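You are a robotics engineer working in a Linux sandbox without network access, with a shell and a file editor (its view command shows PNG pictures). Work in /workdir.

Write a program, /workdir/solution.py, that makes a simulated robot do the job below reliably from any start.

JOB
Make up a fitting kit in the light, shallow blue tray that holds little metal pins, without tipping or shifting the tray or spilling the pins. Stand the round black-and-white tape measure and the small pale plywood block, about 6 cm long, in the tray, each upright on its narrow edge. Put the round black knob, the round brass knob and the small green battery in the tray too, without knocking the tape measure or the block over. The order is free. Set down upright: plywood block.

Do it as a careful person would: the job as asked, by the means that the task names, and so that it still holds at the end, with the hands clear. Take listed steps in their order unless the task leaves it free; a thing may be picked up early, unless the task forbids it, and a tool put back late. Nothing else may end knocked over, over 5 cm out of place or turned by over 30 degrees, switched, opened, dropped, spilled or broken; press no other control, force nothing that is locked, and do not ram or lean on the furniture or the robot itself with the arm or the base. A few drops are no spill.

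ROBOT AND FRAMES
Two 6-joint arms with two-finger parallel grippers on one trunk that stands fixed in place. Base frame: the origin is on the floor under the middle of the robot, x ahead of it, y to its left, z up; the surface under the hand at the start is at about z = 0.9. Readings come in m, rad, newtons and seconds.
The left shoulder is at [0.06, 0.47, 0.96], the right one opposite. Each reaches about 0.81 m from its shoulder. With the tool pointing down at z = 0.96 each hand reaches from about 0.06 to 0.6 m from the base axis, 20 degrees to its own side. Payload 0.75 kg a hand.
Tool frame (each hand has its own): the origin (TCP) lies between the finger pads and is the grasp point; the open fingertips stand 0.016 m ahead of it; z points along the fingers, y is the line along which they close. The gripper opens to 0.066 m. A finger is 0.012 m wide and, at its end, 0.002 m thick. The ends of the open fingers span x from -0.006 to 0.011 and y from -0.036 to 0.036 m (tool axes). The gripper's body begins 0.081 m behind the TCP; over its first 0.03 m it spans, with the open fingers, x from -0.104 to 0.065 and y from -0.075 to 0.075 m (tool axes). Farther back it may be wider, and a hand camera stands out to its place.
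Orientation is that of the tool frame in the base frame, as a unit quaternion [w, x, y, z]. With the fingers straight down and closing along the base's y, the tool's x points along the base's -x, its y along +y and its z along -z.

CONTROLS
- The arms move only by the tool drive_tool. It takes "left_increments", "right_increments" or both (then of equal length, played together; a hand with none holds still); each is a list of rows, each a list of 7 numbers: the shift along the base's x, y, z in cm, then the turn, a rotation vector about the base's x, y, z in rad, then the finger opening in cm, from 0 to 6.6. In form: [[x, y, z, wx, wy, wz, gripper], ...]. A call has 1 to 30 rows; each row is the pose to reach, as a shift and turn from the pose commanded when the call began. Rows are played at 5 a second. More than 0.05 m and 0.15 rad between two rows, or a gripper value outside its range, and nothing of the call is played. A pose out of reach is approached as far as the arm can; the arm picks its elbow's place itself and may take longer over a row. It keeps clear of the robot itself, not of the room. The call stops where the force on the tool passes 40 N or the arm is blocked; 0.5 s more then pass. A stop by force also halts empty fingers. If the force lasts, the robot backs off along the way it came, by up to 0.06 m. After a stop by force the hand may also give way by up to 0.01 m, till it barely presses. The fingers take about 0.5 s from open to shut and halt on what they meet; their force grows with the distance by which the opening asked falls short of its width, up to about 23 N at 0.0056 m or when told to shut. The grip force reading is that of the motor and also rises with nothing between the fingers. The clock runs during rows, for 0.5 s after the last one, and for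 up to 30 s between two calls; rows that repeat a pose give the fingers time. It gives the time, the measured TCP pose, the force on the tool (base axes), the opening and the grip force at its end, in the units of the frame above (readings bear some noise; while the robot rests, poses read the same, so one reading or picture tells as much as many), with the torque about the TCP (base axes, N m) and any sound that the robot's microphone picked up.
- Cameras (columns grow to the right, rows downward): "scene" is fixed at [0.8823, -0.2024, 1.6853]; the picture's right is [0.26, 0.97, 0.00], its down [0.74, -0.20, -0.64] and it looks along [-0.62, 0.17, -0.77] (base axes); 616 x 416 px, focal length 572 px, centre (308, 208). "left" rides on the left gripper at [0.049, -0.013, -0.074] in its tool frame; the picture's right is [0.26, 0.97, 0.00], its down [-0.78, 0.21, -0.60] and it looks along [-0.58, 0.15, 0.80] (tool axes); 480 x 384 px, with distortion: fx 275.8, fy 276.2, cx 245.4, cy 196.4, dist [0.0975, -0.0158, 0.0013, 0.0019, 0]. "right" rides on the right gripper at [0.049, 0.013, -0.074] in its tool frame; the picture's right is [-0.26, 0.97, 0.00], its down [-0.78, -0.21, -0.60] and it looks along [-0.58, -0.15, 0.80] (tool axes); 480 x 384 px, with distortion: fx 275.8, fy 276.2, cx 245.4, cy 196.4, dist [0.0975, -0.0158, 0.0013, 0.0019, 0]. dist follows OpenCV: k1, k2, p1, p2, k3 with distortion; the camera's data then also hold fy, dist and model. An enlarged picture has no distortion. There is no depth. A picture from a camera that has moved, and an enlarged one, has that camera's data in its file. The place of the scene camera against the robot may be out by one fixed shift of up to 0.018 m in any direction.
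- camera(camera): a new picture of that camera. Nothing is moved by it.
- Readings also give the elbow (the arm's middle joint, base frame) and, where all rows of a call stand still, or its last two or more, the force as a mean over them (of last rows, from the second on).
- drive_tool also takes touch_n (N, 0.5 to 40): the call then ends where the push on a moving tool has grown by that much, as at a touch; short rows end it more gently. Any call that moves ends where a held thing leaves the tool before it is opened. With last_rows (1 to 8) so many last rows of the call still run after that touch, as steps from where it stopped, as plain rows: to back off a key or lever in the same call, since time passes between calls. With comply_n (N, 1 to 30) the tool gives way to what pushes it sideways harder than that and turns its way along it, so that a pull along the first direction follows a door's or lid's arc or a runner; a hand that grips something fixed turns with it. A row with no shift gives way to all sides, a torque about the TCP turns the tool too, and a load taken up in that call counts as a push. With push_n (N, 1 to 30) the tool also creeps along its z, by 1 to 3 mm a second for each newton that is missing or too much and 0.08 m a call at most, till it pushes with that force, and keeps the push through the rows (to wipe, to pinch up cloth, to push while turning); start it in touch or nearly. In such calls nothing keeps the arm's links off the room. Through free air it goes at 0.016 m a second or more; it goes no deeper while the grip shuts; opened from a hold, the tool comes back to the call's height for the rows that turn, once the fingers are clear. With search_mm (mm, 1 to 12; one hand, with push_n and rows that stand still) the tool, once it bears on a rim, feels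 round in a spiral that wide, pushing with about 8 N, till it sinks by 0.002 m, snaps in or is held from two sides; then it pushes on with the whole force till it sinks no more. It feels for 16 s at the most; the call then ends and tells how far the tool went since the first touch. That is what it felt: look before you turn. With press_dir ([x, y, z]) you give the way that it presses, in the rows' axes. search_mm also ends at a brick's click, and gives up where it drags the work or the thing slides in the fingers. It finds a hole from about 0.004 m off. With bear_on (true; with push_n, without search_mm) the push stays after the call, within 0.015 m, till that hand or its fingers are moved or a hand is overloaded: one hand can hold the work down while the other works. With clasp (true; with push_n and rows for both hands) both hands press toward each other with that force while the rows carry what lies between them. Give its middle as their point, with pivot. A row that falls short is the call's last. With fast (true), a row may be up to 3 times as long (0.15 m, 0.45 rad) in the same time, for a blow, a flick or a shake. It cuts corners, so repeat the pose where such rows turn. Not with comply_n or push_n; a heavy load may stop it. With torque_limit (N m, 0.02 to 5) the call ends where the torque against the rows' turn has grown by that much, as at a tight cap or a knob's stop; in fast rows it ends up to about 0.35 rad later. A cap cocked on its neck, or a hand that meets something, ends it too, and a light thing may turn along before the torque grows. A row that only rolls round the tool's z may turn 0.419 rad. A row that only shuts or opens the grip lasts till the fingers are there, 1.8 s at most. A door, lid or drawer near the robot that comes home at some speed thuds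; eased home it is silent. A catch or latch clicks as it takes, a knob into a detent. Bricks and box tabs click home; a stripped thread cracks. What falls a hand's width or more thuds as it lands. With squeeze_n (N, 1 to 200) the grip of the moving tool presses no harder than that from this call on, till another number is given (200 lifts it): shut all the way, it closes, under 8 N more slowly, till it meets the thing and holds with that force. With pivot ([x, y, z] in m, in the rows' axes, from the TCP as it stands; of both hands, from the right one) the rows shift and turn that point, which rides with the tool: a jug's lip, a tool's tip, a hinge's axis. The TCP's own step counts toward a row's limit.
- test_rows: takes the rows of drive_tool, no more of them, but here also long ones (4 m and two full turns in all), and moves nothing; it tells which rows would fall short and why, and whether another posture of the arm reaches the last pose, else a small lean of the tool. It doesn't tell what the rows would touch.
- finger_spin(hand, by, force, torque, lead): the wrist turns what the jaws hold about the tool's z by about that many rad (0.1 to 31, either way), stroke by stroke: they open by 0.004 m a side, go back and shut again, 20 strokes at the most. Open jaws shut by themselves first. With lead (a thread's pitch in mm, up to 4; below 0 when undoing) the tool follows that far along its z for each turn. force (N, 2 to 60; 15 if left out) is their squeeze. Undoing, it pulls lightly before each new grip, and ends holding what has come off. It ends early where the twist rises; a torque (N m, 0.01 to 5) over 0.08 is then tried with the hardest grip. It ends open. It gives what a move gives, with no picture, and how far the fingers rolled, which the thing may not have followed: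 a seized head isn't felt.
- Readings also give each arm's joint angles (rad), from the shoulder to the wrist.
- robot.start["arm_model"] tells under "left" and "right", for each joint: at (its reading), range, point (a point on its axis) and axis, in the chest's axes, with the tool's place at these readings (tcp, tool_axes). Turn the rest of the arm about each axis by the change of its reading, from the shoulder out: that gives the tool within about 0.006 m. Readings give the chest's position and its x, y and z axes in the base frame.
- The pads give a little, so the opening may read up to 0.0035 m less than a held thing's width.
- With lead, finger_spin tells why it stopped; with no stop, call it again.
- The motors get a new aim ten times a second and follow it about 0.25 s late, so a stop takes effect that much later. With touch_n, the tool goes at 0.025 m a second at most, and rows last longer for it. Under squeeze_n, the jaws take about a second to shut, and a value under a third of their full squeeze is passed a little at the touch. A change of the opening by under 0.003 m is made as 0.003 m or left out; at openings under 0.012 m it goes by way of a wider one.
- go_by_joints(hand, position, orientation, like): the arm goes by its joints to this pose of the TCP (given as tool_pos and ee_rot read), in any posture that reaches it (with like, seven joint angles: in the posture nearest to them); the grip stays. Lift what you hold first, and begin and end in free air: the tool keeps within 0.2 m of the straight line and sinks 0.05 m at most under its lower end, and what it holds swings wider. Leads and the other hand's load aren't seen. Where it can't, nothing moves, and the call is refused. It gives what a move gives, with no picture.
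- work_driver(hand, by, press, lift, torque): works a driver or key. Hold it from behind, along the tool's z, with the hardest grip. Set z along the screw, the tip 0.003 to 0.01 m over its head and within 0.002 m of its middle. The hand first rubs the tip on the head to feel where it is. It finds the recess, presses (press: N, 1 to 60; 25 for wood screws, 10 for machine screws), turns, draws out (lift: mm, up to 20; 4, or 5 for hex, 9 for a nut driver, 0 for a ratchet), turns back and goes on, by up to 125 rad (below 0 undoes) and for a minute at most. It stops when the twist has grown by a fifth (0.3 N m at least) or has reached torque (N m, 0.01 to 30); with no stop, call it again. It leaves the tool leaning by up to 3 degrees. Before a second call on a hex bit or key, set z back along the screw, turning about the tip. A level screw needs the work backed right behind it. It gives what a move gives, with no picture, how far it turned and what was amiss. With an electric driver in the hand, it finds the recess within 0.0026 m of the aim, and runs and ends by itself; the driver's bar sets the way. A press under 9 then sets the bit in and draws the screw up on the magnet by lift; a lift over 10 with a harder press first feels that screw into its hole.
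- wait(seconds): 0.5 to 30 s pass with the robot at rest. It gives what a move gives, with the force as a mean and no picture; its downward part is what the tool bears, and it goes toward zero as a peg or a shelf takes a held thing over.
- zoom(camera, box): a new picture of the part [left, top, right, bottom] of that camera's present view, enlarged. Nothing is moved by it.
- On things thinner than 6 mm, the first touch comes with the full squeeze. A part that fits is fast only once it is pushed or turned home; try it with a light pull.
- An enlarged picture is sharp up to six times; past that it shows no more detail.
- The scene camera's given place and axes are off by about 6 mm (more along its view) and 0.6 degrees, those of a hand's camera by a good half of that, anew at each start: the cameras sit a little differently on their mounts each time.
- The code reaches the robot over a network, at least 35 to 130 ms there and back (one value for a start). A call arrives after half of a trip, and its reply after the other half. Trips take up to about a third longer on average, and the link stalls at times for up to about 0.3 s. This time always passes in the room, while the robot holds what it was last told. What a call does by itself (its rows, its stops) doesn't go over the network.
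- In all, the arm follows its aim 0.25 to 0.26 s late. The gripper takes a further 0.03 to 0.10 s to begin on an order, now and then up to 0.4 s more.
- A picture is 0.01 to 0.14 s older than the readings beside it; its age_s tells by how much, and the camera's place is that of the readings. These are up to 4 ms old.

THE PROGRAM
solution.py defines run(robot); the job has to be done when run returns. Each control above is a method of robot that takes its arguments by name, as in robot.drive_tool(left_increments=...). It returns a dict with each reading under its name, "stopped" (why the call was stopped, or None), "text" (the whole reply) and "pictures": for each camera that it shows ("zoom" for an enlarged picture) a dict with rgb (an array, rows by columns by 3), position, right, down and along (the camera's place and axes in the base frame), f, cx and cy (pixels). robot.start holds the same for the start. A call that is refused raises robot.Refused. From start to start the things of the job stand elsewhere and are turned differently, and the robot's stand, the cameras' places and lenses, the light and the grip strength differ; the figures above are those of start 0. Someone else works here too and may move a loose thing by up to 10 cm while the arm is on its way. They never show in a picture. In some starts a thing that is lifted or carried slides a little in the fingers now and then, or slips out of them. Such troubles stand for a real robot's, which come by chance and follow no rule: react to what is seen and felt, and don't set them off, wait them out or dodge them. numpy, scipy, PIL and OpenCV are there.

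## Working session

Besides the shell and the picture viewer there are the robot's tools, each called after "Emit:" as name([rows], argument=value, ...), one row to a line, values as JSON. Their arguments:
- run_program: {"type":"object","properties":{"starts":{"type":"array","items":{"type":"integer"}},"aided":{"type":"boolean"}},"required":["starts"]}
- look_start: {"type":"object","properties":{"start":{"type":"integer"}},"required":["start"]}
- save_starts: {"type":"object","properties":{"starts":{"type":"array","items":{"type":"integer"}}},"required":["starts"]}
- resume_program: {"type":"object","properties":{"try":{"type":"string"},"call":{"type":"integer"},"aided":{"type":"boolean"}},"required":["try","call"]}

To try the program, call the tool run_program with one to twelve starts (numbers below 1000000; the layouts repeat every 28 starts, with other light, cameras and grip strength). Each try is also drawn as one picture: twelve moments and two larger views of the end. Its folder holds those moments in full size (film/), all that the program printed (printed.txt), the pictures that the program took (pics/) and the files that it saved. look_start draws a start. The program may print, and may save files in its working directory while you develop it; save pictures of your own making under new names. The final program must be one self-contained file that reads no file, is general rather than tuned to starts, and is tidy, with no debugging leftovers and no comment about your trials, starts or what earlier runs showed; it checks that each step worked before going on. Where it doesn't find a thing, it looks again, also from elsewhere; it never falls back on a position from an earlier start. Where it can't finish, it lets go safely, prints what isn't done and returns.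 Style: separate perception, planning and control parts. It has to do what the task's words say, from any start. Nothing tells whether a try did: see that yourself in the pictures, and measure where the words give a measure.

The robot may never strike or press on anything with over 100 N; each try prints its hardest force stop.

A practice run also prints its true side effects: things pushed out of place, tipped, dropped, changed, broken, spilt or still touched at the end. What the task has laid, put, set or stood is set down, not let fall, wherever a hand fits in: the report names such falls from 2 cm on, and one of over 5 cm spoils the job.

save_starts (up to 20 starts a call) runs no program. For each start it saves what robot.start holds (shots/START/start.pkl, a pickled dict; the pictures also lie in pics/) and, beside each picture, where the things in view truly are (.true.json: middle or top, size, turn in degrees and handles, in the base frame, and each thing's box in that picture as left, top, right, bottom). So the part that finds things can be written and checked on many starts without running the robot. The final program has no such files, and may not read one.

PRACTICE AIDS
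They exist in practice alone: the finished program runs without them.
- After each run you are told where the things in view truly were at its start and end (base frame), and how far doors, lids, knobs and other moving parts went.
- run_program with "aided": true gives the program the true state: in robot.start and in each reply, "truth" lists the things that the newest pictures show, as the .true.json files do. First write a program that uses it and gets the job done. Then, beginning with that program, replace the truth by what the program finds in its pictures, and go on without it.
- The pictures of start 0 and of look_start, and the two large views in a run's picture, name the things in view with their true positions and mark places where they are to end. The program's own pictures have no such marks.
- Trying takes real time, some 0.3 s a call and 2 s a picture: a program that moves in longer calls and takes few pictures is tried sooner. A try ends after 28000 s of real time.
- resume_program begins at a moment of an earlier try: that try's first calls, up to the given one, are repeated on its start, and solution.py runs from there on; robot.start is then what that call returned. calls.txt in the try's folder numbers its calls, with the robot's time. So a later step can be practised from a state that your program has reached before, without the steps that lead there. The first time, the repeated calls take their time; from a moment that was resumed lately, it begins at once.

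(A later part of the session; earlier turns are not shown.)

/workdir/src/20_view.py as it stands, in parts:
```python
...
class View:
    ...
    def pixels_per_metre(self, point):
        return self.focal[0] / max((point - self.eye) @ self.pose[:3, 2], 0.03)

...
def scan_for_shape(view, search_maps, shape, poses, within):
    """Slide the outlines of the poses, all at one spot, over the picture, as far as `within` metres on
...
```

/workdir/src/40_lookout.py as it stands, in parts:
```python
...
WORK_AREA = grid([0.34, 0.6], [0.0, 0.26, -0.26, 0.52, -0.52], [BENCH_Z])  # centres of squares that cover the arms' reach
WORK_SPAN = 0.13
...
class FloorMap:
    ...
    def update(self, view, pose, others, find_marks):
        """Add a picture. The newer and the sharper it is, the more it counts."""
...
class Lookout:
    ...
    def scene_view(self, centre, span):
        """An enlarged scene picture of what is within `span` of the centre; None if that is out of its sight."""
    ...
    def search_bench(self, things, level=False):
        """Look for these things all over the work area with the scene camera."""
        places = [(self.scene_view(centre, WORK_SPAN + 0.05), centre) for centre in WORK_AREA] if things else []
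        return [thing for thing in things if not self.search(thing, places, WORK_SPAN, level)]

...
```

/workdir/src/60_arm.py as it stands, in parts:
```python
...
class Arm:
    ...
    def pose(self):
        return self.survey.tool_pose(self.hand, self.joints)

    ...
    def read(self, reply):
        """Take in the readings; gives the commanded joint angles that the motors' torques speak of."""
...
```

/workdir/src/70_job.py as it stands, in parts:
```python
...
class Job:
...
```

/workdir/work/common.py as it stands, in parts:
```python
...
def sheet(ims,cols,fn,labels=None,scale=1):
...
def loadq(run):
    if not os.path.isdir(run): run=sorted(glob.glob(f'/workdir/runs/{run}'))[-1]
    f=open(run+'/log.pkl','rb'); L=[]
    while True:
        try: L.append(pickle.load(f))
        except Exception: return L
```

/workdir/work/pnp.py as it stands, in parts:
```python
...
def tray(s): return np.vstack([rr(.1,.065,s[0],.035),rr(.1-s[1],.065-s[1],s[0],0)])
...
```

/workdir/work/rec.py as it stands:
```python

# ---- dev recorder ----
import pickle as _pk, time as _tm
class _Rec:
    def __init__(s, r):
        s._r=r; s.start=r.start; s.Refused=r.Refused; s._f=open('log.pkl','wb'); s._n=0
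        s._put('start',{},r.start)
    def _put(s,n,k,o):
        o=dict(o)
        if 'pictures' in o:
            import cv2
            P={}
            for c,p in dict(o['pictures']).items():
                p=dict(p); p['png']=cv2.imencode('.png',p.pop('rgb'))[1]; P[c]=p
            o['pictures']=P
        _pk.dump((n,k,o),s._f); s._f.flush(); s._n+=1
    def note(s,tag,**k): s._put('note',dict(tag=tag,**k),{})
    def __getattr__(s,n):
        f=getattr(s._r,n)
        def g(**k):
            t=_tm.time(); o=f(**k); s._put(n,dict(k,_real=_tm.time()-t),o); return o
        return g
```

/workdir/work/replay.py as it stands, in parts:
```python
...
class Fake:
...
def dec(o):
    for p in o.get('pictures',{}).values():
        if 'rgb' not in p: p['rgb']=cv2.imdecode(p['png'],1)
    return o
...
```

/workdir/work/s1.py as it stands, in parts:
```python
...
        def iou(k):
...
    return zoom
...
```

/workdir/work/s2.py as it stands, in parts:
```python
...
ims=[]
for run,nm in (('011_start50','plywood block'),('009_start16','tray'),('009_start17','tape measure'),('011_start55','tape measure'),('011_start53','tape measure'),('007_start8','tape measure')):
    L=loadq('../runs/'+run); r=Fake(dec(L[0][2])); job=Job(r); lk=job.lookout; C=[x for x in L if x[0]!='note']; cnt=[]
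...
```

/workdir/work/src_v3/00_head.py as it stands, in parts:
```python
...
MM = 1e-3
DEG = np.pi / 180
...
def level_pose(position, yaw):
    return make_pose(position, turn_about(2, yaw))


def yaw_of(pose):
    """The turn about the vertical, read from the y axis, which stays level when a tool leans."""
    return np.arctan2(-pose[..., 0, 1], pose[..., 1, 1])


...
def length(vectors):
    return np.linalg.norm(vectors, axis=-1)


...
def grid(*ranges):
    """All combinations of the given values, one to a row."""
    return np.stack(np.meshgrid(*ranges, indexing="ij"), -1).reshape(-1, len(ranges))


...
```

```bash
cd /workdir; cat src/30_survey.py src/40_lookout.py
```

```text
# ======================================================================================
# Perception, part 2: one least-squares estimate from all sightings.
# The unknowns are the things' poses, the scene camera's error and, for each arm, the
# offsets of its joint readings, a shift of its base and a twist of its tool.
# ======================================================================================

@dataclass(eq=False)
class Stay:
    """A thing's pose for as long as nothing moves it, and what was expected of it beforehand."""
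    pose: np.ndarray
    expected: np.ndarray
    spread: np.ndarray
    confirmed: bool = False
    misses: int = 0  # how often it has failed to show there


@dataclass(eq=False)
class Sighting:
    source: tuple
    stay: Stay
    in_camera: np.ndarray
    weight: np.ndarray


def camera_pose_of(picture):
    axes = np.c_[picture["right"], picture["down"], picture["along"]]
    return make_pose(picture["position"], Rotation.from_matrix(axes).as_matrix())


def match_doubt(view, match):
    """The covariance of a match's twist, with an allowance for outlines that are slightly off."""
    ray, share = match.pose[:3, 3] - view.eye, 0.4 * MM / match.shape.radius
    allowance = block_diag(np.outer(ray, ray) * share ** 2 + np.eye(3) * (0.4 * MM) ** 2, np.eye(3) * share ** 2)
    return np.linalg.inv(match.information + np.eye(6)) + allowance


class Survey:
    SCENE_SPREAD = [9, 9, 9, 7, 7, 7]  # mm and mrad
    ARM_SPREAD = [20, 9, 12, 60, 35, 48, 5, 5, 4, 1, 1, 2, 4, 4, 1]
    SLOTS = {"scene": slice(0, 6), "left": slice(6, 21), "right": slice(21, 36)}

    def __init__(self, start):
        self.kinematics = {hand: Kinematics(start, hand) for hand in HANDS}
        self.scene_pose = camera_pose_of(start["pictures"]["scene"])
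        self.errors = np.zeros(36)
        self.prior = np.diag((np.array(self.SCENE_SPREAD + 2 * self.ARM_SPREAD) * 1e-3) ** -2)
        self.mounts = {}
        for hand, kinematics in self.kinematics.items():
            tool = kinematics.forward(kinematics.from_reading(start[f"{hand}_joint angles"]))
            self.mounts[hand] = inverse(tool) @ camera_pose_of(start["pictures"][hand])
            working = make_pose(kinematics.shoulder * [1, 0.4, 1] + [0.35, 0, 0.05], tool_axes(0, 0))
            tip = self.slopes((hand, kinematics.solve(working)), working[:3, 3])[:3]
            self.prior += tip.T @ tip / (5 * MM) ** 2  # the errors turn the hand much more than they shift its tip
        self.stays, self.sightings = [], []
        self.covariance = np.linalg.inv(self.prior)

    def tool_pose(self, hand, joints):
        """Where the tool truly is at these joint readings."""
        error = self.errors[self.SLOTS[hand]]
        return shifted(self.kinematics[hand].forward(joints + error[:6]), error[6:9]) @ twisted(np.eye(4), error[9:])

    def joints_for(self, hand, poses):
        """The joint readings at which the tool truly is at these poses."""
        error = self.errors[self.SLOTS[hand]]
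        return self.kinematics[hand].solve(shifted(poses @ inverse(twisted(np.eye(4), error[9:])), -error[6:9])) - error[:6]

    def slack(self, hand, poses):
        return self.kinematics[hand].slack(self.joints_for(hand, poses))

    def bend(self, hand, poses):
        return self.kinematics[hand].bend(self.joints_for(hand, poses))

    def camera_pose(self, source):
        camera, joints = source
        if camera == "scene":
            return twisted(self.scene_pose, self.errors[:6])
        return self.tool_pose(camera, joints) @ self.mounts[camera]

    def slopes(self, source, point):
        """How each error twists something at the point that is fixed to this camera."""
        camera, joints = source
        slopes = np.zeros((6, len(self.errors)))
        if camera == "scene":
            slopes[:, :6] = lever(point - self.scene_pose[:3, 3])
        else:
            tool, points, axes = self.kinematics[camera].chain(joints + self.errors[self.SLOTS[camera]][:6])
            slopes[:, self.SLOTS[camera]] = np.c_[np.c_[np.cross(axes, point - points), axes].T, np.eye(6, 3),
                                                  lever(point - tool[:3, 3]) @ np.kron(np.eye(2), tool[:3, :3])]
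        return slopes

    def misfit_slopes(self, source, stay):
        own = np.zeros((6, 6 * len(self.stays)))
        own[:, 6 * self.stays.index(stay):][:, :6] = -np.eye(6)
        return np.c_[self.slopes(source, stay.pose[:3, 3]), own]

    def doubt(self, source, stay):
        """The covariance of the twist by which the stay may seem off to this camera."""
        slopes = self.misfit_slopes(source, stay)
        return slopes @ self.covariance @ slopes.T

    def begin_stay(self, pose, spread):
        self.stays.append(Stay(pose, pose, np.array(spread)))
        self.covariance = block_diag(self.covariance, np.diag(np.square(spread)))
        return self.stays[-1]

    def add(self, view, stay, match):
        """Take in a match, in place of any that the same picture gave before."""
        self.sightings = [old for old in self.sightings if old.source is not view.source or old.stay is not stay]
        self.sightings.append(Sighting(view.source, stay, inverse(view.pose) @ match.pose, np.linalg.inv(match_doubt(view, match))))
        for attempt in range(8):
            if self.improve(trusted=self.sightings[-1] if attempt < 2 else None) < 1e-4 and attempt > 1:
                break
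        view.pose, stay.confirmed = self.camera_pose(view.source), True

    def improve(self, trusted):
        """One Gauss-Newton step in which sightings that fit badly, but for the trusted one, count less."""
        normal = block_diag(self.prior, *(np.diag(stay.spread ** -2.0) for stay in self.stays))
        gradient = normal @ np.concatenate([self.errors, *(twist_between(stay.expected, stay.pose) for stay in self.stays)])
        for sighting in self.sightings:
            misfit = twist_between(sighting.stay.pose, self.camera_pose(sighting.source) @ sighting.in_camera)
            weight = sighting.weight / (1 if sighting is trusted else 1 + (misfit @ sighting.weight @ misfit / 20) ** 1.5)
            slopes = self.misfit_slopes(sighting.source, sighting.stay)
            used = np.flatnonzero(slopes.any(0))
            normal[np.ix_(used, used)] += slopes[:, used].T @ weight @ slopes[:, used]
            gradient += slopes.T @ weight @ misfit
        self.covariance = np.linalg.inv(normal)
        step = -self.covariance @ gradient
        self.errors += step[:len(self.errors)]
        for stay, twist in zip(self.stays, step[len(self.errors):].reshape(-1, 6)):
            stay.pose = twisted(stay.pose, twist)
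        return np.abs(step).max()


# ======================================================================================
# Perception, part 3: taking pictures and keeping track of the tray, its pins and the things.
# ======================================================================================

WORK_AREA = grid([0.34, 0.6], [0.0, 0.26, -0.26, 0.52, -0.52], [BENCH_Z])  # centres of squares that cover the arms' reach
WORK_SPAN = 0.13
GOOD_MATCH, FAIR_MATCH = 0.72, 0.45
LEAST_CREDIT = 0.67
LEVEL_SPREAD = [0.05, 0.05, 0.3 * MM, 0.2 * DEG, 0.2 * DEG, 0.5]
LOOSE_SPREAD = [0.05, 0.05, 4 * MM, 6 * DEG, 6 * DEG, 0.5]
NUDGE_SPREAD = [1.5 * MM, 1.5 * MM, 0.3 * MM, 0.2 * DEG, 0.2 * DEG, 0.8 * DEG]
SET_DOWN_SPREAD = [3 * MM, 3 * MM, 1.5 * MM, 4 * DEG, 4 * DEG, 4 * DEG]
SLID_SPREAD = [3.5 * MM, 0.5 * MM, 4.5 * MM, 0.7 * DEG, 0.4 * DEG, 1 * DEG]  # this and the next in the tool's axes
SWUNG_SPREAD = [4 * MM, 0.5 * MM, 4 * MM, 1 * DEG, 8 * DEG, 1.5 * DEG]
LEAST_DOUBT = np.diag(np.square([0.7 * MM] * 3 + [0.7 * DEG] * 3))
PAD = np.array([2.5, 0, 6]) * MM  # the middle of the finger pads in the tool's frame
TRAY_WALLS = tray_walls()
HAND_BODIES = {hand: hand_body(hand) for hand in HANDS}


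def bench_colour_of(picture):
    pixels = picture["rgb"][::2, ::2].reshape(-1, 3).astype(float)
    warm = pixels[(pixels[:, 0] > pixels[:, 2]) & (pixels[:, 2] > 0.65 * pixels[:, 0])]
    pixels = warm if len(warm) > 1000 else pixels
    ranked = pixels[np.argsort(pixels.sum(1))]
    return np.median(ranked[int(0.6 * len(ranked)):int(0.9 * len(ranked))], axis=0)


def best_fit(view, shape, guess, doubt, others):
    """Fit close to the guess and, unless that is plainly right, also more widely and from either side of it."""
    units = np.repeat([1, shape.radius], 3)
    variances, directions = np.linalg.eigh(doubt * np.outer(units, units))
    spreads = np.sqrt(np.maximum(variances, 0))
    best = fit_shape(view, shape, guess, doubt, others, np.clip(2 * spreads[-1], 3 * MM, 5 * MM))
    for k, side in ((5, 0), *((k, side) for k in (5, 4, 3) for side in (1.3, -1.3))):
        if best.least_support > 0.95 or spreads[k] < 2.5 * MM:
            break
        start = twisted(guess, side * spreads[k] * directions[:, k] / units)
        match = fit_shape(view, shape, start, doubt, others, min(2 * spreads[-1], 0.3 * shape.radius))
        match = fit_shape(view, shape, match.pose, doubt, others, 0.07 * shape.radius)
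        if match.quality > best.quality + 0.01:
            best = match
    return best


def tray_margin(tray_pose, points):
    """How far the points are inside the tray's walls, seen from above."""
    local = (points - tray_pose[:3, 3]) @ tray_pose[:3, :2]
    return np.minimum(TRAY_HALF[0] - np.abs(local[..., 0]), TRAY_HALF[1] - np.abs(local[..., 1])) - WALL


class FloorMap:
    """What lies on a level patch of ground, cell by cell, as far as pictures have shown it."""

    def __init__(self, half_size, height, step):
        self.step, self.half_size = step, np.array(half_size)
        ranges = [np.arange(-half, half + step / 2, step) for half in half_size]
        self.cells = grid(*ranges, [height]).reshape(len(ranges[0]), -1, 3)
        self.seen, self.marked = np.zeros((2,) + self.cells.shape[:2])
        self.distances = np.zeros(self.cells.shape[:2])

    def update(self, view, pose, others, find_marks):
        """Add a picture. The newer and the sharper it is, the more it counts."""
        points = transform(pose, self.cells)
        shows = view.shows(points.reshape(-1, 3), others).reshape(self.seen.shape)
        shows = ndimage.binary_erosion(shows, iterations=2, border_value=1)
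        marks = find_marks(view.sample(view.project(points)), shows)
        rays = points[shows] - view.eye
        weights = np.minimum(view.focal[0] * self.step * rays[:, 2] ** 2 / length(rays) ** 3, 1) ** 2
        self.seen[shows] = 0.8 * self.seen[shows] + weights
        self.marked[shows] = 0.8 * self.marked[shows] + weights * marks[shows]
        doubtful = ndimage.binary_opening(self.marked > 0.35 * self.seen) | ndimage.binary_erosion(self.seen == 0, iterations=8)
        self.distances = ndimage.distance_transform_edt(np.pad(~doubtful, 1, constant_values=doubtful.any()))[1:-1, 1:-1] * self.step

    def room(self, pose, points):
        """How far the points are from anything that lies there, or might lie there unseen."""
        local = (points - pose[:3, 3]) @ pose[:3, :2]
        cells = np.clip(np.round((local + self.half_size) / self.step), 0, np.array(self.seen.shape) - 1).astype(int)
        return self.distances[cells[..., 0], cells[..., 1]]


def find_pins(colours, shows):
    """Pins are sharp-edged specks, paler or greyer than the smooth blue floor, and wider than the glints along its walls."""
    red = colours[..., 0][tuple(ndimage.distance_transform_edt(~shows, return_distances=False, return_indices=True))]
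    floor = ndimage.grey_opening(ndimage.grey_closing(red, 3), 17)
    edges = ndimage.gaussian_gradient_magnitude(np.log(red + 0.08), 0.8) > 0.09
    specks = (red > 1.5 * floor + 0.1) | (ndimage.binary_closing(edges, iterations=3) & (red > floor))
    return ndimage.binary_dilation(np.pad(specks[9:-9, 9:-9], 9), iterations=9, mask=specks)


def find_clutter(colours, shows):
    """Anything that is not the bench's colour, and the edges of boards that are. Thin stains don't count."""
    grey = ndimage.grey_closing(colours.mean(-1), 4)
    edges = ndimage.gaussian_gradient_magnitude(np.log(grey + 0.05), 0.8) > 0.05
    return ndimage.binary_dilation(edges & shows) | ~has_colour(colours, "wood") | (grey < 0.6)


class Lookout:
    def __init__(self, robot, survey, arms):
        self.robot, self.survey, self.arms = robot, survey, arms
        self.tray, self.things = Thing("tray", [tray_shape()]), kit_things()
        self.pins = FloorMap(TRAY_HALF - 5 * MM, FLOOR_HEIGHT + 3 * MM, 1 * MM)
        self.bench = None
        self.bench_colours = {camera: bench_colour_of(robot.start["pictures"][camera]) for camera in ("scene", *HANDS)}
        self.finger_support = dict.fromkeys(HANDS, 0.5)
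        self.overview = View(robot.start["pictures"]["scene"], self.bench_colours["scene"], survey.scene_pose)

    def resting(self, apart_from=None):
        return [thing for thing in self.things if thing.stay and thing is not apart_from]

    def in_tray(self, thing):
        return bool(thing.stay and tray_margin(self.tray.pose, thing.middle) > 4 * MM
                    and tray_margin(self.tray.pose, transform(thing.pose, thing.shape.corners)).min() > -WALL)

    def occluders(self, thing):
        walls = [(TRAY_WALLS, self.tray.pose)] if self.tray.stay and thing is not self.tray else []
        loads = [(arm.load.shape, arm.pose @ arm.load_pose) for arm in self.arms.values() if arm.load not in (None, thing)]
        return walls + loads + [(other.shape, other.pose) for other in self.resting(thing)]

    def view_of(self, picture, camera):
        source = (camera, self.arms[camera].joints if camera in HANDS else None)
        fixtures = [(finger_pair(arm.width), arm.pose) for arm in self.arms.values()]
        for hand, arm in self.arms.items():
            if hand != camera:
                fixtures += [(HAND_BODIES[hand], arm.pose), (arm_links(*arm.kinematics.chain(arm.joints)[1][1:4]), np.eye(4))]
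        return View(picture, self.bench_colours[camera], self.survey.camera_pose(source), source, fixtures)

    def hand_view(self, hand):
        """A new picture from the hand. Where the open fingers show well, they tell how the camera is mounted."""
        picture = self.robot.camera(camera=hand)["pictures"][hand]
        if self.arms[hand].width > FULL_OPENING - 2 * MM:
            view = View(picture, self.bench_colours[hand], self.survey.mounts[hand])
            doubt = np.diag(np.square([3 * MM] * 3 + [0.15 * DEG] * 3))
            match = best_fit(view, finger_pair(self.arms[hand].width), np.eye(4), doubt, ())
            if match.support > self.finger_support[hand] + 0.02:
                self.finger_support[hand], self.survey.mounts[hand] = match.support, inverse(match.pose) @ view.pose
        return self.view_of(picture, hand)

    def scene_view(self, centre, span):
        """An enlarged scene picture of what is within `span` of the centre; None if that is out of its sight."""
        self.overview.pose = self.survey.camera_pose(("scene", None))
        pixels, size = self.overview.project(centre + grid([-span, span], [-span, span], [-0.01, 0.06])), self.overview.size
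        low, high = np.maximum(pixels.min(0), 0), np.minimum(pixels.max(0), size)
        if (high - low < 10).any():
            return None
        extent = np.round(size * max(((high - low) / size).max(), 1 / 5.5))
        corner = np.clip(np.round((low + high - extent) / 2), 0, size - extent)
        reply = self.robot.zoom(camera="scene", box=[int(edge) for edge in (*corner, *(corner + extent))])
        return self.view_of(reply["pictures"]["zoom"], "scene")

    def close_up(self, shape, pose):
        return self.scene_view(pose[:3, 3], shape.radius + 0.01)

    def over_tray(self, thing, pose):
        return bool(thing is not self.tray and self.tray.stay and tray_margin(self.tray.pose, pose[:3, 3]) > 0)

    def credit(self, thing, match):
        """How far a match at a new place may be believed. Edges that run only one way are likely something else's,
        and a thing neither hangs in the air nor, outside the tray, leans."""
        height = transform(match.pose, match.shape.corners)[:, 2].min() - BENCH_Z
        oddness = max(tilt_of(match.pose) / ((12 if self.over_tray(thing, match.pose) else 4.5) * DEG), abs(height) / (28 * MM))
        return match.quality - (match.support - match.least_support) / 2 - np.interp(oddness, [1, 2.5], [0, 0.25])

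    def settle_on(self, thing, fits, level=False):
        """Begin a new stay of the thing where these (view, match) have it."""
        for _, match in fits:
            if thing is self.tray and thing.stay and match.pose[:3, 0] @ thing.pose[:3, 0] < 0:
                match.pose = match.pose @ level_pose((0, 0, 0), np.pi)
        thing.shape, pose = fits[0][1].shape, fits[0][1].pose
        expected = level_pose([*pose[:2, 3], BENCH_Z + FLOOR_HEIGHT * self.over_tray(thing, pose)], yaw_of(pose))
        thing.stay = self.survey.begin_stay(expected, LEVEL_SPREAD if level or thing is self.tray else LOOSE_SPREAD)
        for view, match in fits:
            self.survey.add(view, thing.stay, match)

    def confirm(self, thing, view, may_have_moved=True):
        """Whether the thing shows about where it should be; None if the picture can't tell.
        Outlines are hard to make out in the tray, and black ones against anything dark."""
        others = self.occluders(thing)
        if view is None:
            return None
        view.pose = self.survey.camera_pose(view.source)
        if not view.can_tell(thing.shape, thing.pose, others):
            return None
        doubt = self.survey.doubt(view.source, thing.stay) + LEAST_DOUBT
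        match = best_fit(view, thing.shape, thing.pose, 3 * doubt, others)
        if match.quality < GOOD_MATCH:
            return None if match.quality > FAIR_MATCH and (thing.shape.colour == "black" or self.over_tray(thing, thing.pose)) else False
        misfit = twist_between(thing.pose, match.pose)
        if misfit @ np.linalg.solve(doubt + match_doubt(view, match), misfit) < 30:
            self.survey.add(view, thing.stay, match)
        elif self.credit(thing, match) < LEAST_CREDIT:
            return False
        elif may_have_moved:
            self.settle_on(thing, [(view, match)])
        else:
            return None
        return True

    def examine(self, thing, find, hand_views, doubt):
        """Fit a find anew, in a close-up and in those hand views that can tell. Gives its worth and the (view, match).
        Much on a bench looks like wood from one side, so for wood every view has to agree."""
        others, views = self.occluders(thing), [self.close_up(find.shape, find.pose), *hand_views]
        fits = [(view, best_fit(view, find.shape, find.pose, doubt, others))
                for view in views if view and view.can_tell(find.shape, find.pose, others)]
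        good = [(view, match) for view, match in fits if self.credit(thing, match) > LEAST_CREDIT and match.share_in_view > 0.45]
        if not good or (find.shape.colour == "wood" and len(good) < len(fits)):
            return 0.0, []
        discord = length((good[0][1].pose - good[-1][1].pose)[:3] @ [*find.shape.middle, 1])
        return np.mean([self.credit(thing, match) for _, match in fits]) - np.interp(discord, [12 * MM, 30 * MM], [0, 0.5]), good

    def search(self, thing, places, span, level=False):
        """Look for the thing around the centre of each (view, centre); with `level`, only upright on the bench."""
        places = [(view, centre) for view, centre in places if view]
        for view, _ in places:
            view.pose = self.survey.camera_pose(view.source)
        others, stances = self.occluders(thing), thing.stances[:1] if level else thing.stances
        finds = [find for view, centre in places for find in search_for_shape(view, stances, centre, span, others)]
        hand_views = [view for view, _ in places if view.source[0] != "scene"]
        best, examined = (FAIR_MATCH, []), []
        for find in sorted(finds, key=lambda find: -self.credit(thing, find)):
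            if len(examined) == 6 or self.credit(thing, find) < 0.3 or best[0] > max(0.9, self.credit(thing, find)):
                break
            if not any(find.repeats(other) for other in examined):
                examined.append(find)
                best = max(best, self.examine(thing, find, hand_views, FOUND_DOUBT if level else TUMBLED_DOUBT), key=lambda pair: pair[0])
        if best[1]:
            self.settle_on(thing, best[1], level)
        return bool(best[1])

    def search_bench(self, things, level=False):
        """Look for these things all over the work area with the scene camera."""
        places = [(self.scene_view(centre, WORK_SPAN + 0.05), centre) for centre in WORK_AREA] if things else []
        return [thing for thing in things if not self.search(thing, places, WORK_SPAN, level)]

    def track(self, thing, hand_view=None, closely=False):
        """Bring a thing's pose up to date; gives whether it is still where it was, as far as can be told.
        With a hand in the way, a small thing is not searched for, and is reported missing from a place only once.
        With `closely`, unless the hand's view bears it out, every stance is tried anew: from one side, some look alike."""
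        shape, stay = thing.shape, thing.stay
        scene_view, centre = self.close_up(shape, stay.pose), np.append(stay.pose[:2, 3], BENCH_Z)
        verdicts = [self.confirm(thing, scene_view)]
        verdicts.append(self.confirm(thing, hand_view, may_have_moved=not verdicts[0]))
        if thing is self.tray:
            for view, verdict in zip((scene_view, hand_view), verdicts):
                if verdict:
                    self.pins.update(view, thing.pose, self.occluders(None), find_pins)
        if closely and not verdicts[1]:
            verdicts.append(self.search(thing, [(scene_view, centre), (hand_view, centre)], 20 * MM) or None)
        if False in verdicts and True not in verdicts:
            stay.confirmed, stay.misses = False, stay.misses + 1
            if hand_view is None or thing is self.tray:
                self.search(thing, [(self.scene_view(centre, WORK_SPAN + shape.radius), centre), (hand_view, centre)], WORK_SPAN)
            if thing.stay is stay:
                return stay.misses > 1
        change = twist_between(stay.pose, thing.pose) * np.repeat([1, 0 if shape.symmetry == ROUND else shape.radius], 3)
        return thing.shape is shape and length(change) < 5 * MM

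    def track_all(self, hand=None):
        """Track the tray and every resting thing; gives those that are no longer where they were."""
        hand_view = self.hand_view(hand) if hand else None
        return [thing for thing in (self.tray, *self.resting()) if not self.track(thing, hand_view)]

    def fit_load(self, arm, views, spread):
        """How well the views bear out that the load has moved in the fingers by about this spread; and its pose if so."""
        shape, pose, supports = arm.load.shape, arm.pose @ arm.load_pose, []
        to_load = lever(pose[:3, 3] - transform(arm.pose, PAD[None])[0]) @ np.kron(np.eye(2), arm.pose[:3, :3])
        doubt = to_load @ np.diag(np.square(spread)) @ to_load.T
        for view in views:
            match = best_fit(view, shape, pose, doubt + LEAST_DOUBT, self.occluders(arm.load))
            supports.append(match.support if match.share_in_view > 0.2 else 0.0)
            if supports[-1] > GOOD_MATCH:
                gain = doubt @ np.linalg.inv(doubt + match_doubt(view, match) + LEAST_DOUBT * (view.source[0] == "scene"))
                pose, doubt = twisted(pose, gain @ twist_between(pose, match.pose)), doubt - gain @ doubt
        return np.mean(supports), pose

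    def track_load(self, arm):
        """See how the thing sits in the fingers now. It may have slid; a swing has to show plainly to be believed."""
        views = [view for view in (self.close_up(arm.load.shape, arm.pose @ arm.load_pose), self.hand_view(arm.hand)) if view]
        (slid_support, slid), (swung_support, swung) = (self.fit_load(arm, views, spread) for spread in (SLID_SPREAD, SWUNG_SPREAD))
        arm.load_pose = inverse(arm.pose) @ (swung if swung_support > slid_support + 0.08 else slid)

    def expect(self, thing, pose):
        """Note that the thing has been let go at this pose, and that the tray may have felt it."""
        thing.stay = self.survey.begin_stay(pose, SET_DOWN_SPREAD)
        tray_pose = level_pose([*self.tray.pose[:2, 3], BENCH_Z], yaw_of(self.tray.pose))
        self.tray.stay = self.survey.begin_stay(tray_pose, NUDGE_SPREAD)

    def map_bench(self):
        """See anew what lies on the bench."""
        self.bench = FloorMap(np.abs(WORK_AREA[:, :2]).max(0), BENCH_Z, 2.5 * MM)
        for centre in WORK_AREA[:3]:
            view = self.scene_view(centre + [0.05, 0, 0], WORK_SPAN + 0.05)
            if view:
                self.bench.update(view, np.eye(4), self.occluders(None), find_clutter)
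```

```bash
cd /workdir; cat src/60_arm.py src/70_job.py
```

```text
# ======================================================================================
# Control, part 1: one arm.
# Each soft joint sags under the arm's weight and trails its command by its friction, so the
# command has to lead it by that much, and to let up once it has arrived.
# ======================================================================================

class Setback(Exception):
    """A step did not work out."""


class Halted(Setback):
    """The robot has cut a move short."""


class Arm:
    GIVE = np.array([5, 7, 4.4, 25, 11, 40]) * 1e-3  # rad per N m
    ROW_TIME = 0.2
    TURN_RADIUS = 0.22  # a turn takes as long as a shift along an arc of this radius

    def __init__(self, robot, survey, hand):
        self.robot, self.survey, self.hand = robot, survey, hand
        self.kinematics = survey.kinematics[hand]
        self.opening = FULL_OPENING
        self.load, self.load_pose, self.load_width = None, None, 0.0
        self.trim = np.zeros((2, 6))  # learnt extra lead of each joint, going down and going up
        self.aim = self.read(robot.start)

    @property
    def pose(self):
        return self.survey.tool_pose(self.hand, self.joints)

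    @property
    def slipped(self):
        return self.load is not None and self.width < self.load_width - 6 * MM

    def read(self, reply):
        """Take in the readings; gives the commanded joint angles that the motors' torques speak of."""
        self.joints = self.kinematics.from_reading(reply[f"{self.hand}_joint angles"])
        self.width = reply[f"{self.hand}_width"]
        _, points, axes = self.kinematics.chain(self.joints)
        force = reply.get(f"{self.hand}_mean force", reply[f"{self.hand}_wrist_force"])
        torques = np.cross(axes, points[4] - points) @ force + axes @ reply[f"{self.hand}_wrist_torque"]
        return self.joints - self.GIVE * torques - self.sag(self.joints)

    def sag(self, joints, load=None):
        """How far the joints give under the load, and under that part of the arm's mass which the motors don't offset."""
        tool, points, axes = self.kinematics.chain(joints)
        masses = ((0.3, points[2], 2), (0.19, points[4], 3), (0.27, tool[:3] @ [-0.015, 0, -0.11, 1], 6),
                  (load.mass if load else 0.0, tool[:3, 3], 6))
        return self.GIVE * sum((axes * np.cross(place - points, -9.81 * mass * UP)).sum(1) * (np.arange(6) < bearers)
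                               for mass, place, bearers in masses)

    def lead(self, joints, directions):
        """How far the command must be from the joints to keep them going in these directions (0 for at rest)."""
        reach = length((self.kinematics.chain(joints)[1][4] - self.kinematics.shoulder)[:2])
        down = self.trim[0] - np.array([1.7, 12 + 28 * reach, 7.5, 2.7, 4, 2]) * 1e-3
        up = self.trim[1] + np.array([1.7, 7 + 15 * reach, 7.5, 2.7, 4, 2]) * 1e-3
        return np.select([directions < 0, directions > 0], [down, up], self.trim.mean(0)) - self.sag(joints, self.load)

    def drive(self, aims):
        """Play the joint aims as rows, with rows put in wherever a step would be too long."""
        poses, steps = [self.kinematics.forward(self.aim)], [self.aim]
        for aim in aims:
            twist = twist_between(poses[-1], self.kinematics.forward(aim))
            count = 1 + int(max(length(twist[:3]) / 0.045, length(twist[3:]) / 0.135))
            steps += list(np.linspace(steps[-1], aim, count + 1)[1:])
            poses += [self.kinematics.forward(step) for step in steps[-count:]]
        for first in range(0, len(steps) - 1, 30):
            rows = [[*map(float, twist_between(poses[first], pose) * [100, 100, 100, 1, 1, 1]), round(self.opening * 100, 3)]
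                    for pose in poses[first + 1:first + 31]]
            try:
                reply = self.robot.drive_tool(**{f"{self.hand}_increments": rows})
            except self.robot.Refused as refusal:
                raise Setback(f"the {self.hand} arm refused a move ({refusal})") from refusal
            felt, sent = self.read(reply), steps[first + len(rows)]
            self.aim = felt if reply["stopped"] else sent + 0.1 * (felt - sent)
            if self.slipped:
                raise Setback(f"the {self.load.name} slipped out of the fingers")
            if reply["stopped"]:
                raise Halted(f"the {self.hand} arm was stopped ({reply['stopped']})")

    def staggered(self, path):
        """Where the arm is stretched, the friction of shoulder and elbow turning against each other reads as a force
        that would stop it. There the path is changed so that they take turns, first the one that raises the hand."""
        for before, after in zip([self.joints, *path], path):
            step = after - before
            if step[1] * step[2] > 0 or min(map(self.kinematics.bend, (before, after))) > STRETCHED:
                yield after
                continue
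            count = 1 + int(abs(step[2]) / 0.07)
            lowering = np.maximum(step, 0) * [0, 1, 1, 0, 0, 0] / count
            lowering[4] = -lowering.sum()
            for joints in np.linspace(before, after, count + 1)[1:]:
                yield from (joints - lowering, joints - lowering, joints, joints)

    def pull_along(self, path):
        """Lead the joints along the path and let up at its end; gives the directions in which they arrived."""
        path, leads, reached, directions = np.array(list(self.staggered(path))), [], self.joints, np.zeros(6)
        for joints in path:
            moves = np.abs(joints - reached) > 7e-4
            if moves[1:3].any() and self.kinematics.bend(joints) < STRETCHED:
                directions[1:3] = 0
            directions, reached = np.where(moves, np.sign(joints - reached), directions), np.where(moves, joints, reached)
            leads.append(self.lead(joints, directions))
        aims = path + leads
        self.drive([self.joints + leads[0], *aims, aims[-1], aims[-1], path[-1] + self.lead(path[-1], np.zeros(6))])
        return directions

    def follow(self, poses, speed, learn=True):
        """Go through the true tool poses, easing in and out. Without `learn`, the end may be held up by a touch."""
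        poses = np.array([self.pose, *poses])
        twists = np.array([twist_between(a, b) for a, b in zip(poses, poses[1:])])
        marks = np.append(0, np.cumsum(np.maximum(length(twists[:, :3]), self.TURN_RADIUS * length(twists[:, 3:])) + 1e-9))
        count = 2 + int(marks[-1] / (speed * self.ROW_TIME))
        paces = np.minimum(np.minimum(np.arange(count) + 0.6, np.arange(count, 0, -1) - 0.4), 2)
        waypoints = np.vstack([self.joints, self.survey.joints_for(self.hand, poses[1:])])
        path = np.array([np.interp(np.cumsum(paces) / paces.sum() * marks[-1], marks, angles) for angles in waypoints.T]).T
        for tries_left in range(4, -1, -1):
            try:
                directions = self.pull_along(path)
                break
            except Halted:
                if not tries_left or self.kinematics.bend(self.joints) > STRETCHED + 0.15:
                    raise
                path = path[length(path - self.joints).argmin():]
        if learn:
            short = np.clip(path[-1] - self.joints, -0.006, 0.006)
            self.trim = np.clip(self.trim + 0.25 * short * [directions < 0, directions > 0], -0.012, 0.012)

    def go(self, goal, speed, learn=True):
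        """Go straight to the goal; gives the shift that is still missing."""
        start = self.pose
        twist = twist_between(start, goal)
        self.follow([twisted(start, twist * share) for share in np.linspace(0, 1, 9)[1:]], speed, learn)
        return (goal - self.pose)[:3, 3]

    def descend(self, goal, speed, tolerance):
        """Go down to the goal; gives whether the tool got there, neither held up nor pushed aside."""
        missing = self.go(goal, speed)
        return length([*missing[:2], min(missing[2], 0)]) < tolerance

    def settle(self, goal):
        for _ in range(4):
            if length((goal - self.pose)[:3, 3] * [1, 1, 0.4]) < 1.3 * MM:
                return
            self.go(goal, 0.04)

    def touch_down(self, goal, deepest):
        """Lower the tool toward the goal and on, step by step, till something holds it up."""
        for depth in np.arange(1.5 * MM, deepest, 3 * MM):
            height = self.pose[2, 3]
            short = -self.go(shifted(goal, -depth * UP), 0.02, learn=False)[2]
            if short > 2 * MM and height - self.pose[2, 3] < 1.2 * MM:
                return

    def set_opening(self, opening):
        self.opening = float(np.clip(opening, 0, FULL_OPENING))
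        self.drive([self.aim] * 3)

    def let_go(self, opening):
        """Stop pressing, so that the hand stays where it is, and open the fingers."""
        self.load = None
        self.drive([self.joints + self.lead(self.joints, np.zeros(6))] * 2)
        self.set_opening(opening)


# ======================================================================================
# Control, part 2: the job.
# ======================================================================================

TRAVEL_SPEED, CARRY_SPEED, CLOSE_SPEED, TOUCH_SPEED = 0.16, 0.12, 0.05, 0.02
TRIES_PER_THING = 7


@contextmanager
def carrying_on():
    """Report a setback, and go on after the block in which it came."""
    try:
        yield
    except Setback as setback:
        print(f"Setback: {setback}.")


class Job:
    def __init__(self, robot):
        self.survey = Survey(robot.start)
        self.arms = {hand: Arm(robot, self.survey, hand) for hand in HANDS}
        self.lookout = Lookout(robot, self.survey, self.arms)
        self.planner = Planner(self.survey, self.lookout)

    def done(self, thing):
        return self.lookout.in_tray(thing) and thing.stay.confirmed and (thing.stands or not thing.must_stand)

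    def travel(self, arm, goal):
        """Rise and go across to the goal, or to just above it if something is that high."""
        points = hand_points(arm.hand, arm.width)
        if arm.load:
            points = np.vstack([points, transform(arm.load_pose, np.vstack([arm.load.shape.ground_plan(), arm.load.shape.corners[::3]]))])
        path = plan_path(self.survey, arm.hand, arm.pose, goal, points, self.lookout.resting(), RIM_HEIGHT if arm.load else TALLEST)
        if path is None:
            raise Setback(f"the {arm.hand} arm has no clear way")
        if path[0, 2, 3] > arm.pose[2, 3] + 2 * MM:
            arm.go(path[0], CLOSE_SPEED)
        arm.follow(path[1:], CARRY_SPEED if arm.load else TRAVEL_SPEED)

    def park(self, arm):
        side = np.sign(arm.kinematics.shoulder[1])
        self.travel(arm, make_pose(arm.kinematics.shoulder + [0.24, side * 0.13, 0.16], tool_axes(0, 0)))
        if arm.opening < FULL_OPENING:
            arm.set_opening(FULL_OPENING)

    def calibrate(self, arm):
        """Look at the tray from several sides, to learn the arm's errors and where the pins lie."""
        tray, views = self.lookout.tray, []
        for _ in range(5):
            poses = viewing_poses(self.survey, arm.hand, tray.middle)
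            poses = [pose for pose in poses if all(length((pose @ self.survey.mounts[arm.hand] - view.pose)[:3, 3]) > 0.04 for view in views)]
            if poses:
                with carrying_on():
                    self.travel(arm, most_telling(self.survey, arm.hand, np.array(poses), tray, self.lookout.pins))
                views.append(self.lookout.hand_view(arm.hand))
                self.lookout.track(tray, views[-1])
        for view in views:
            self.lookout.confirm(tray, view, may_have_moved=False)
        self.park(arm)

    def look_by_hand(self, thing, centre):
        """Look for the thing around the centre with the hands' cameras, from either side."""
        for arm in sorted(self.arms.values(), key=lambda arm: length(centre - arm.kinematics.shoulder)):
            poses = viewing_poses(self.survey, arm.hand, centre)
            seen = False
            for side in (-1, 1) if len(poses) else ():
                eyes = (poses @ self.survey.mounts[arm.hand])[:, :3, 3] - centre
                turns = wrapped(yaw_of(poses) - bearing(centre - arm.kinematics.shoulder))
                with carrying_on():
                    self.travel(arm, poses[np.argmax(eyes[:, 2] / length(eyes) ** 2 + 0.7 * side * turns)])
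                view = self.lookout.hand_view(arm.hand)
                seen = (thing.stay and self.lookout.confirm(thing, view)) or self.lookout.search(thing, [(view, centre)], WORK_SPAN)
                if seen:
                    break
            self.park(arm)
            if seen:
                return True
        return False

    def find(self, things):
        """Look for those that aren't accounted for: near their last place, then all over the bench."""
        for thing in things:
            if thing.stay and not thing.stay.confirmed:
                self.look_by_hand(thing, np.append(thing.pose[:2, 3], BENCH_Z))
        for thing in self.lookout.search_bench([thing for thing in things if not (thing.stay and thing.stay.confirmed)]):
            any(self.look_by_hand(thing, centre) for centre in WORK_AREA)

    def pick(self, transfer):
        thing, grip, arm = transfer.thing, transfer.grip, self.arms[transfer.grip.hand]
        self.travel(arm, transfer.source @ grip.backed_off())
        if moved := self.lookout.track_all(arm.hand):
            raise Setback(f"the {moved[0].name} is no longer where it was")
        arm.go(transfer.source @ grip.backed_off(), CLOSE_SPEED)
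        if not self.lookout.track(thing, self.lookout.hand_view(arm.hand), closely=True):
            raise Setback(f"the {thing.name} is no longer where it was")
        source = transfer.source
        arm.set_opening(grip.opening + 4 * MM)
        arm.settle(source @ grip.backed_off(0.8))
        for share, speed in ((0.2, CLOSE_SPEED), (0, TOUCH_SPEED)):
            if not arm.descend(source @ grip.backed_off(share), speed, 6 * MM):
                raise Setback(f"the fingers met something on their way to the {thing.name}")
        arm.settle(source @ grip.pose)
        arm.set_opening(0)
        if abs(arm.width - grip.width) > 10 * MM:
            arm.set_opening(grip.opening)
            raise Setback(f"the fingers missed the {thing.name}")
        arm.load, arm.load_width = thing, arm.width
        arm.load_pose = shifted(inverse(grip.pose), (inverse(arm.pose) @ source @ grip.pose)[:3, 3] * [1, 0, 1])
        thing.shape, thing.stay = grip.shape, None
        arm.go(shifted(arm.pose, HOVER * UP), CLOSE_SPEED)
        self.lookout.track_load(arm)

    def landing(self, arm, transfer):
        pose = self.planner.landing(transfer, arm.load_pose)
        if pose is None:
            raise Setback(f"there is no room to set the {transfer.thing.name} down")
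        return pose

    def place(self, transfer):
        arm, tray = self.arms[transfer.grip.hand], self.lookout.tray
        tray_before = tray.pose
        self.travel(arm, self.landing(arm, transfer))
        self.lookout.track_load(arm)
        self.lookout.track_all(arm.hand)
        if transfer.into_tray:
            target = tray.pose @ inverse(tray_before) @ transfer.target
            transfer = replace(transfer, target=level_pose(target[:3, 3], yaw_of(target)))
        goal = self.landing(arm, transfer)
        if length((goal - arm.pose)[:2, 3]) > 10 * MM:
            self.travel(arm, goal)
        arm.settle(shifted(goal, (arm.pose[2, 3] - goal[2, 3] - 8 * MM) * UP))
        if not arm.descend(shifted(goal, 11 * MM * UP), CLOSE_SPEED, 8 * MM):
            raise Setback(f"the {transfer.thing.name} met something on its way down")
        self.lookout.track_load(arm)
        goal = self.landing(arm, transfer)
        arm.settle(shifted(goal, 5 * MM * UP))
        arm.touch_down(goal, 12 * MM)
        self.release(arm)

    def release(self, arm):
        thing, pose = arm.load, arm.pose @ arm.load_pose
        floor = BENCH_Z + FLOOR_HEIGHT * self.lookout.over_tray(thing, pose)
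        self.lookout.expect(thing, level_pose([*pose[:2, 3], np.clip(pose[2, 3], floor, floor + PIN_HEIGHT)], yaw_of(pose)))
        arm.let_go(arm.load_width + 2 * SIDE_PLAY + 2 * MM)
        arm.go(shifted(arm.pose, 25 * MM * UP), CLOSE_SPEED)

    def unload(self, transfer):
        """The last resort: lower the load onto whatever is under it."""
        arm = self.arms[transfer.grip.hand]
        with carrying_on():
            arm.touch_down(shifted(arm.pose, -6 * MM * UP), (arm.pose @ arm.load_pose)[2, 3] - BENCH_Z + 6 * MM)
        self.release(arm)

    def carry_out(self, transfer):
        """Pick and place. What can't be placed goes back to where it came from."""
        arm, source = self.arms[transfer.grip.hand], transfer.source
        way_back = replace(transfer, target=level_pose(source[:3, 3], yaw_of(source)), into_tray=self.lookout.in_tray(transfer.thing))
        with carrying_on():
            self.pick(transfer)
        for step, way in ((self.place, transfer), (self.place, transfer), (self.place, way_back), (self.unload, transfer)):
            with carrying_on():
                if arm.load and not arm.slipped:
                    step(way)
        if arm.load:
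            self.release(arm)
        self.park(arm)

    def work(self):
        lookout = self.lookout
        for arm in self.arms.values():
            self.park(arm)
        lookout.search_bench([lookout.tray, *lookout.things], level=True)
        self.find([lookout.tray])
        if not lookout.tray.stay:
            raise Setback("the tray is nowhere to be seen")
        for arm in self.arms.values():
            self.calibrate(arm)
        self.find(lookout.things)
        tries = dict.fromkeys(lookout.resting(), TRIES_PER_THING)
        while True:
            lookout.track_all()
            self.find([thing for thing in tries if tries[thing]])
            for thing in tries:
                tries[thing] *= thing.stay.confirmed
            lookout.map_bench()
            transfer = self.planner.next_transfer([thing for thing in tries if tries[thing] and not self.done(thing)])
            if transfer is None:
                return
            tries[transfer.thing] -= 1
            self.carry_out(transfer)


def run(robot):
    job = Job(robot)
    with carrying_on():
        job.work()
    left_over = [thing.name for thing in job.lookout.things if not (job.lookout.tray.stay and job.done(thing))]
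    print(f"Not done: {', '.join(left_over)}." if left_over else "The kit is complete.")
```

```bash
cd /workdir/work; cat s1.py; echo ------; cat s3.py; echo -----; cat ../build.sh; cat ed.py
```

```text
import os; os.environ['OMP_NUM_THREADS']=os.environ['OPENBLAS_NUM_THREADS']='1'
from replay import *
cv2.setNumThreads(1)
def zoomer(pool,cnt):
    def zoom(camera,box):
        b=np.array(box); cnt.append(1)
        def iou(k):
            a=np.array(k['box']); i=np.prod(np.maximum(np.minimum(a[2:],b[2:])-np.maximum(a[:2],b[:2]),0)); return i/(np.prod(a[2:]-a[:2])+np.prod(b[2:]-b[:2])-i)*(i/np.prod(b[2:]-b[:2]))**4
        return dec(max(pool,key=lambda x:iou(x[1]))[2])
    return zoom
def go(run):
    L=loadq(run); r=Fake(dec(L[0][2])); job=Job(r); lk=job.lookout; C=[x for x in L if x[0]!='note']; cnt=[]; T={}
    i=[x[0] for x in C].index('zoom'); j=i+[x[0] for x in C[i:]].index('drive_tool')
    for a in job.arms.values(): a.read(C[i-1][2])
    for x in C[:j]: T.update({NAMES[t['name']]:t for t in x[2].get('truth',[]) if t['name'] in NAMES and 'centre' in t})
    r.zoom=zoomer(C[i:j],cnt); t0=time.process_time(); W={}
    ex=lk.examine
    def examine(th,*a):
        o=ex(th,*a); W.setdefault(th.name,[]).append(round(float(o[0]),2)); return o
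    lk.examine=examine
    miss=lk.search_bench([lk.tray,*lk.things],level=True)
    off=lk.tray.middle-T['tray']['centre']
    print(run[8:],[t.name for t in miss],[round(length(t.middle-off-T[t.name]['centre'])*1e3) for t in lk.resting()],len(cnt),round(time.process_time()-t0),*W.values(),flush=True)
if __name__=='__main__':
    import multiprocessing as mp
    with mp.Pool(2) as P: P.map(go,runs(sys.argv[1:]),1)
------
from s1 import *
ims=[]
L=loadq('../runs/011_start50'); r=Fake(dec(L[0][2])); job=Job(r); lk=job.lookout; C=[x for x in L if x[0]!='note']; cnt=[]
print([x[0][0] for x in C[:32]])
i=[x[0] for x in C].index('zoom'); j=i+[x[0] for x in C[i:]].index('drive_tool')
for a in job.arms.values(): a.read(C[i-1][2])
r.zoom=zoomer(C[i:j],cnt); th=lk.things[1]
lk.search_bench([lk.tray,lk.things[0]],level=True); print(lk.tray.pose[:3,3]*1e3,yaw_of(lk.tray.pose)/DEG)
for c in WORK_AREA:
    v=lk.scene_view(c,WORK_SPAN+.05)
    if v:
        for m in search_for_shape(v,th.stances[:1],c,WORK_SPAN,lk.occluders(th)):
            if length(m.pose[:2,3]-[.493,.112])<.03: print(c,m.pose[:3,3]*1e3,round(m.quality,2),round(lk.credit(th,m),2)); ims.append(showfit(v,m.shape,m.pose,lk.occluders(th)))
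ims.append(dec(C[21][2])['pictures']['zoom']['rgb'][::2,::2])
sheet(ims,6,'p.png')
-----
#!/bin/sh
cd /workdir
if [ "$1" = final ]; then cat src/*.py > solution.py; else cat src/*.py work/rec.py work/dev.py $1 > solution.py; fi
python -m py_compile solution.py; wc -l solution.py

def sub(fn,a,b,cnt=1):
    fn='/workdir/src/'+fn; s=open(fn).read(); assert a in s,(fn,a); open(fn,'w').write(s.replace(a,b,cnt))
def between(fn,a,b,new):
    fn='/workdir/src/'+fn; s=open(fn).read(); i=s.index(a); j=s.index(b,i) if b else len(s); open(fn,'w').write(s[:i]+new+s[j:])
```

```bash
cd /workdir/work; cat > s4.py <<'E'
from s1 import *
L=loadq('../runs/011_start50'); r=Fake(dec(L[0][2])); job=Job(r); lk=job.lookout; C=[x for x in L if x[0]!='note']; cnt=[]
i=[x[0] for x in C].index('zoom'); j=i+[x[0] for x in C[i:]].index('drive_tool')
for a in job.arms.values(): a.read(C[i-1][2])
T={}
for x in C[:j]: T.update({NAMES[t['name']]:t for t in x[2].get('truth',[]) if t['name'] in NAMES and 'centre' in t})
print(T['plywood block'])
r.zoom=zoomer(C[i:j],cnt); th=lk.things[1]; ims=[]
lk.search_bench([lk.tray,lk.things[0]],level=True); print(lk.tray.pose[:3,3]*1e3,yaw_of(lk.tray.pose)/DEG,T['tray']['centre'])
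shape=th.stances[0]
for c in WORK_AREA:
    if np.abs(c[:2]-[.493,.112]).max()>.17: continue
    view=lk.scene_view(c,WORK_SPAN+.05); span=WORK_SPAN
    cells = int(np.ceil(span / (0.075 * length(c - view.eye) + 5 * MM)))
    offsets = (2 * np.arange(cells) + 1 - cells) * span / cells
    sm=cache(view.search_maps); yaws=np.arange(0,180,10)*DEG
    hits=[hit for spot in c + grid(offsets, offsets, [0.0]) for hit in scan_for_shape(view, sm, shape, level_pose(spot, yaws), 1.1 * span / cells)]
    hits.sort(key=lambda h:-h[0])
    print(c,cells,view.pixels_per_metre(c))
    for k,(s,_,p) in enumerate(hits):
        d=length(p[:2,3]-[.493,.112])
        if k<8 or d<.02: print('  ',k,round(float(s),2),np.round(p[:2,3]*1e3),round(yaw_of(p)/DEG),'*' if d<.02 else '')
    ims.append(np.uint8(np.clip(view.image*200,0,255)))
sheet(ims,2,'p.png')
E
python s4.py
```

```text
{'name': 'plywood sample', 'centre': [0.497, 0.112, 0.925], 'size': [0.018, 0.06, 0.05], 'yaw': 124.0, 'tilt': 0, 'foot_top_z': [0.9, 0.95]}
[540.3 -32.9 900. ] -7.348457840221404 [0.544, -0.032, 0.917]
[0.3 0.  0.9] 2 1336.8852842720955
   0 0.66 [471.  34.] 160 
   1 0.65 [476. -84.] 0 
   2 0.65 [476. -88.] 170 
   3 0.62 [456.  13.] 60 
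   4 0.59 [473.  39.] 150 
   5 0.57 [475. -80.] 10 
   6 0.57 [447. -57.] 100 
   7 0.56 [439. -53.] 90 
[0.3 0.3 0.9] 2 1346.8755727755336
   0 0.55 [365. 298.] 100 
   1 0.54 [388. 279.] 130 
   2 0.52 [370. 292.] 110 
   3 0.52 [374. 287.] 120 
   4 0.51 [364. 315.] 90 
   5 0.51 [389. 262.] 10 
   6 0.51 [387. 255.] 10 
   7 0.51 [399. 281.] 150 
[0.6 0.  0.9] 3 1333.0533598028187
   0 0.87 [590.  14.] 170 
   1 0.85 [560.  19.] 170 
   2 0.85 [590.  13.] 0 
   3 0.82 [560.  19.] 0 
   4 0.81 [524.  24.] 160 
   5 0.81 [556.  18.] 160 
   6 0.8 [560.  17.] 150 
   7 0.8 [534.  20.] 10 
   10 0.77 [494. 111.] 30 *
   11 0.76 [494. 111.] 40 *
   21 0.67 [494. 111.] 20 *
   30 0.64 [492. 110.] 50 *
   57 0.58 [496. 109.] 60 *
   62 0.58 [498. 109.] 70 *
[0.6 0.3 0.9] 2 1511.6526583411105
   0 0.57 [612. 176.] 90 
   1 0.56 [622. 186.] 80 
   2 0.56 [638. 154.] 160 
   3 0.55 [636. 150.] 170 
   4 0.54 [638. 153.] 0 
   5 0.52 [608. 178.] 70 
   6 0.5 [626. 303.] 80 
   7 0.49 [610. 177.] 60 
   42 0.31 [489. 127.] 140 *
```

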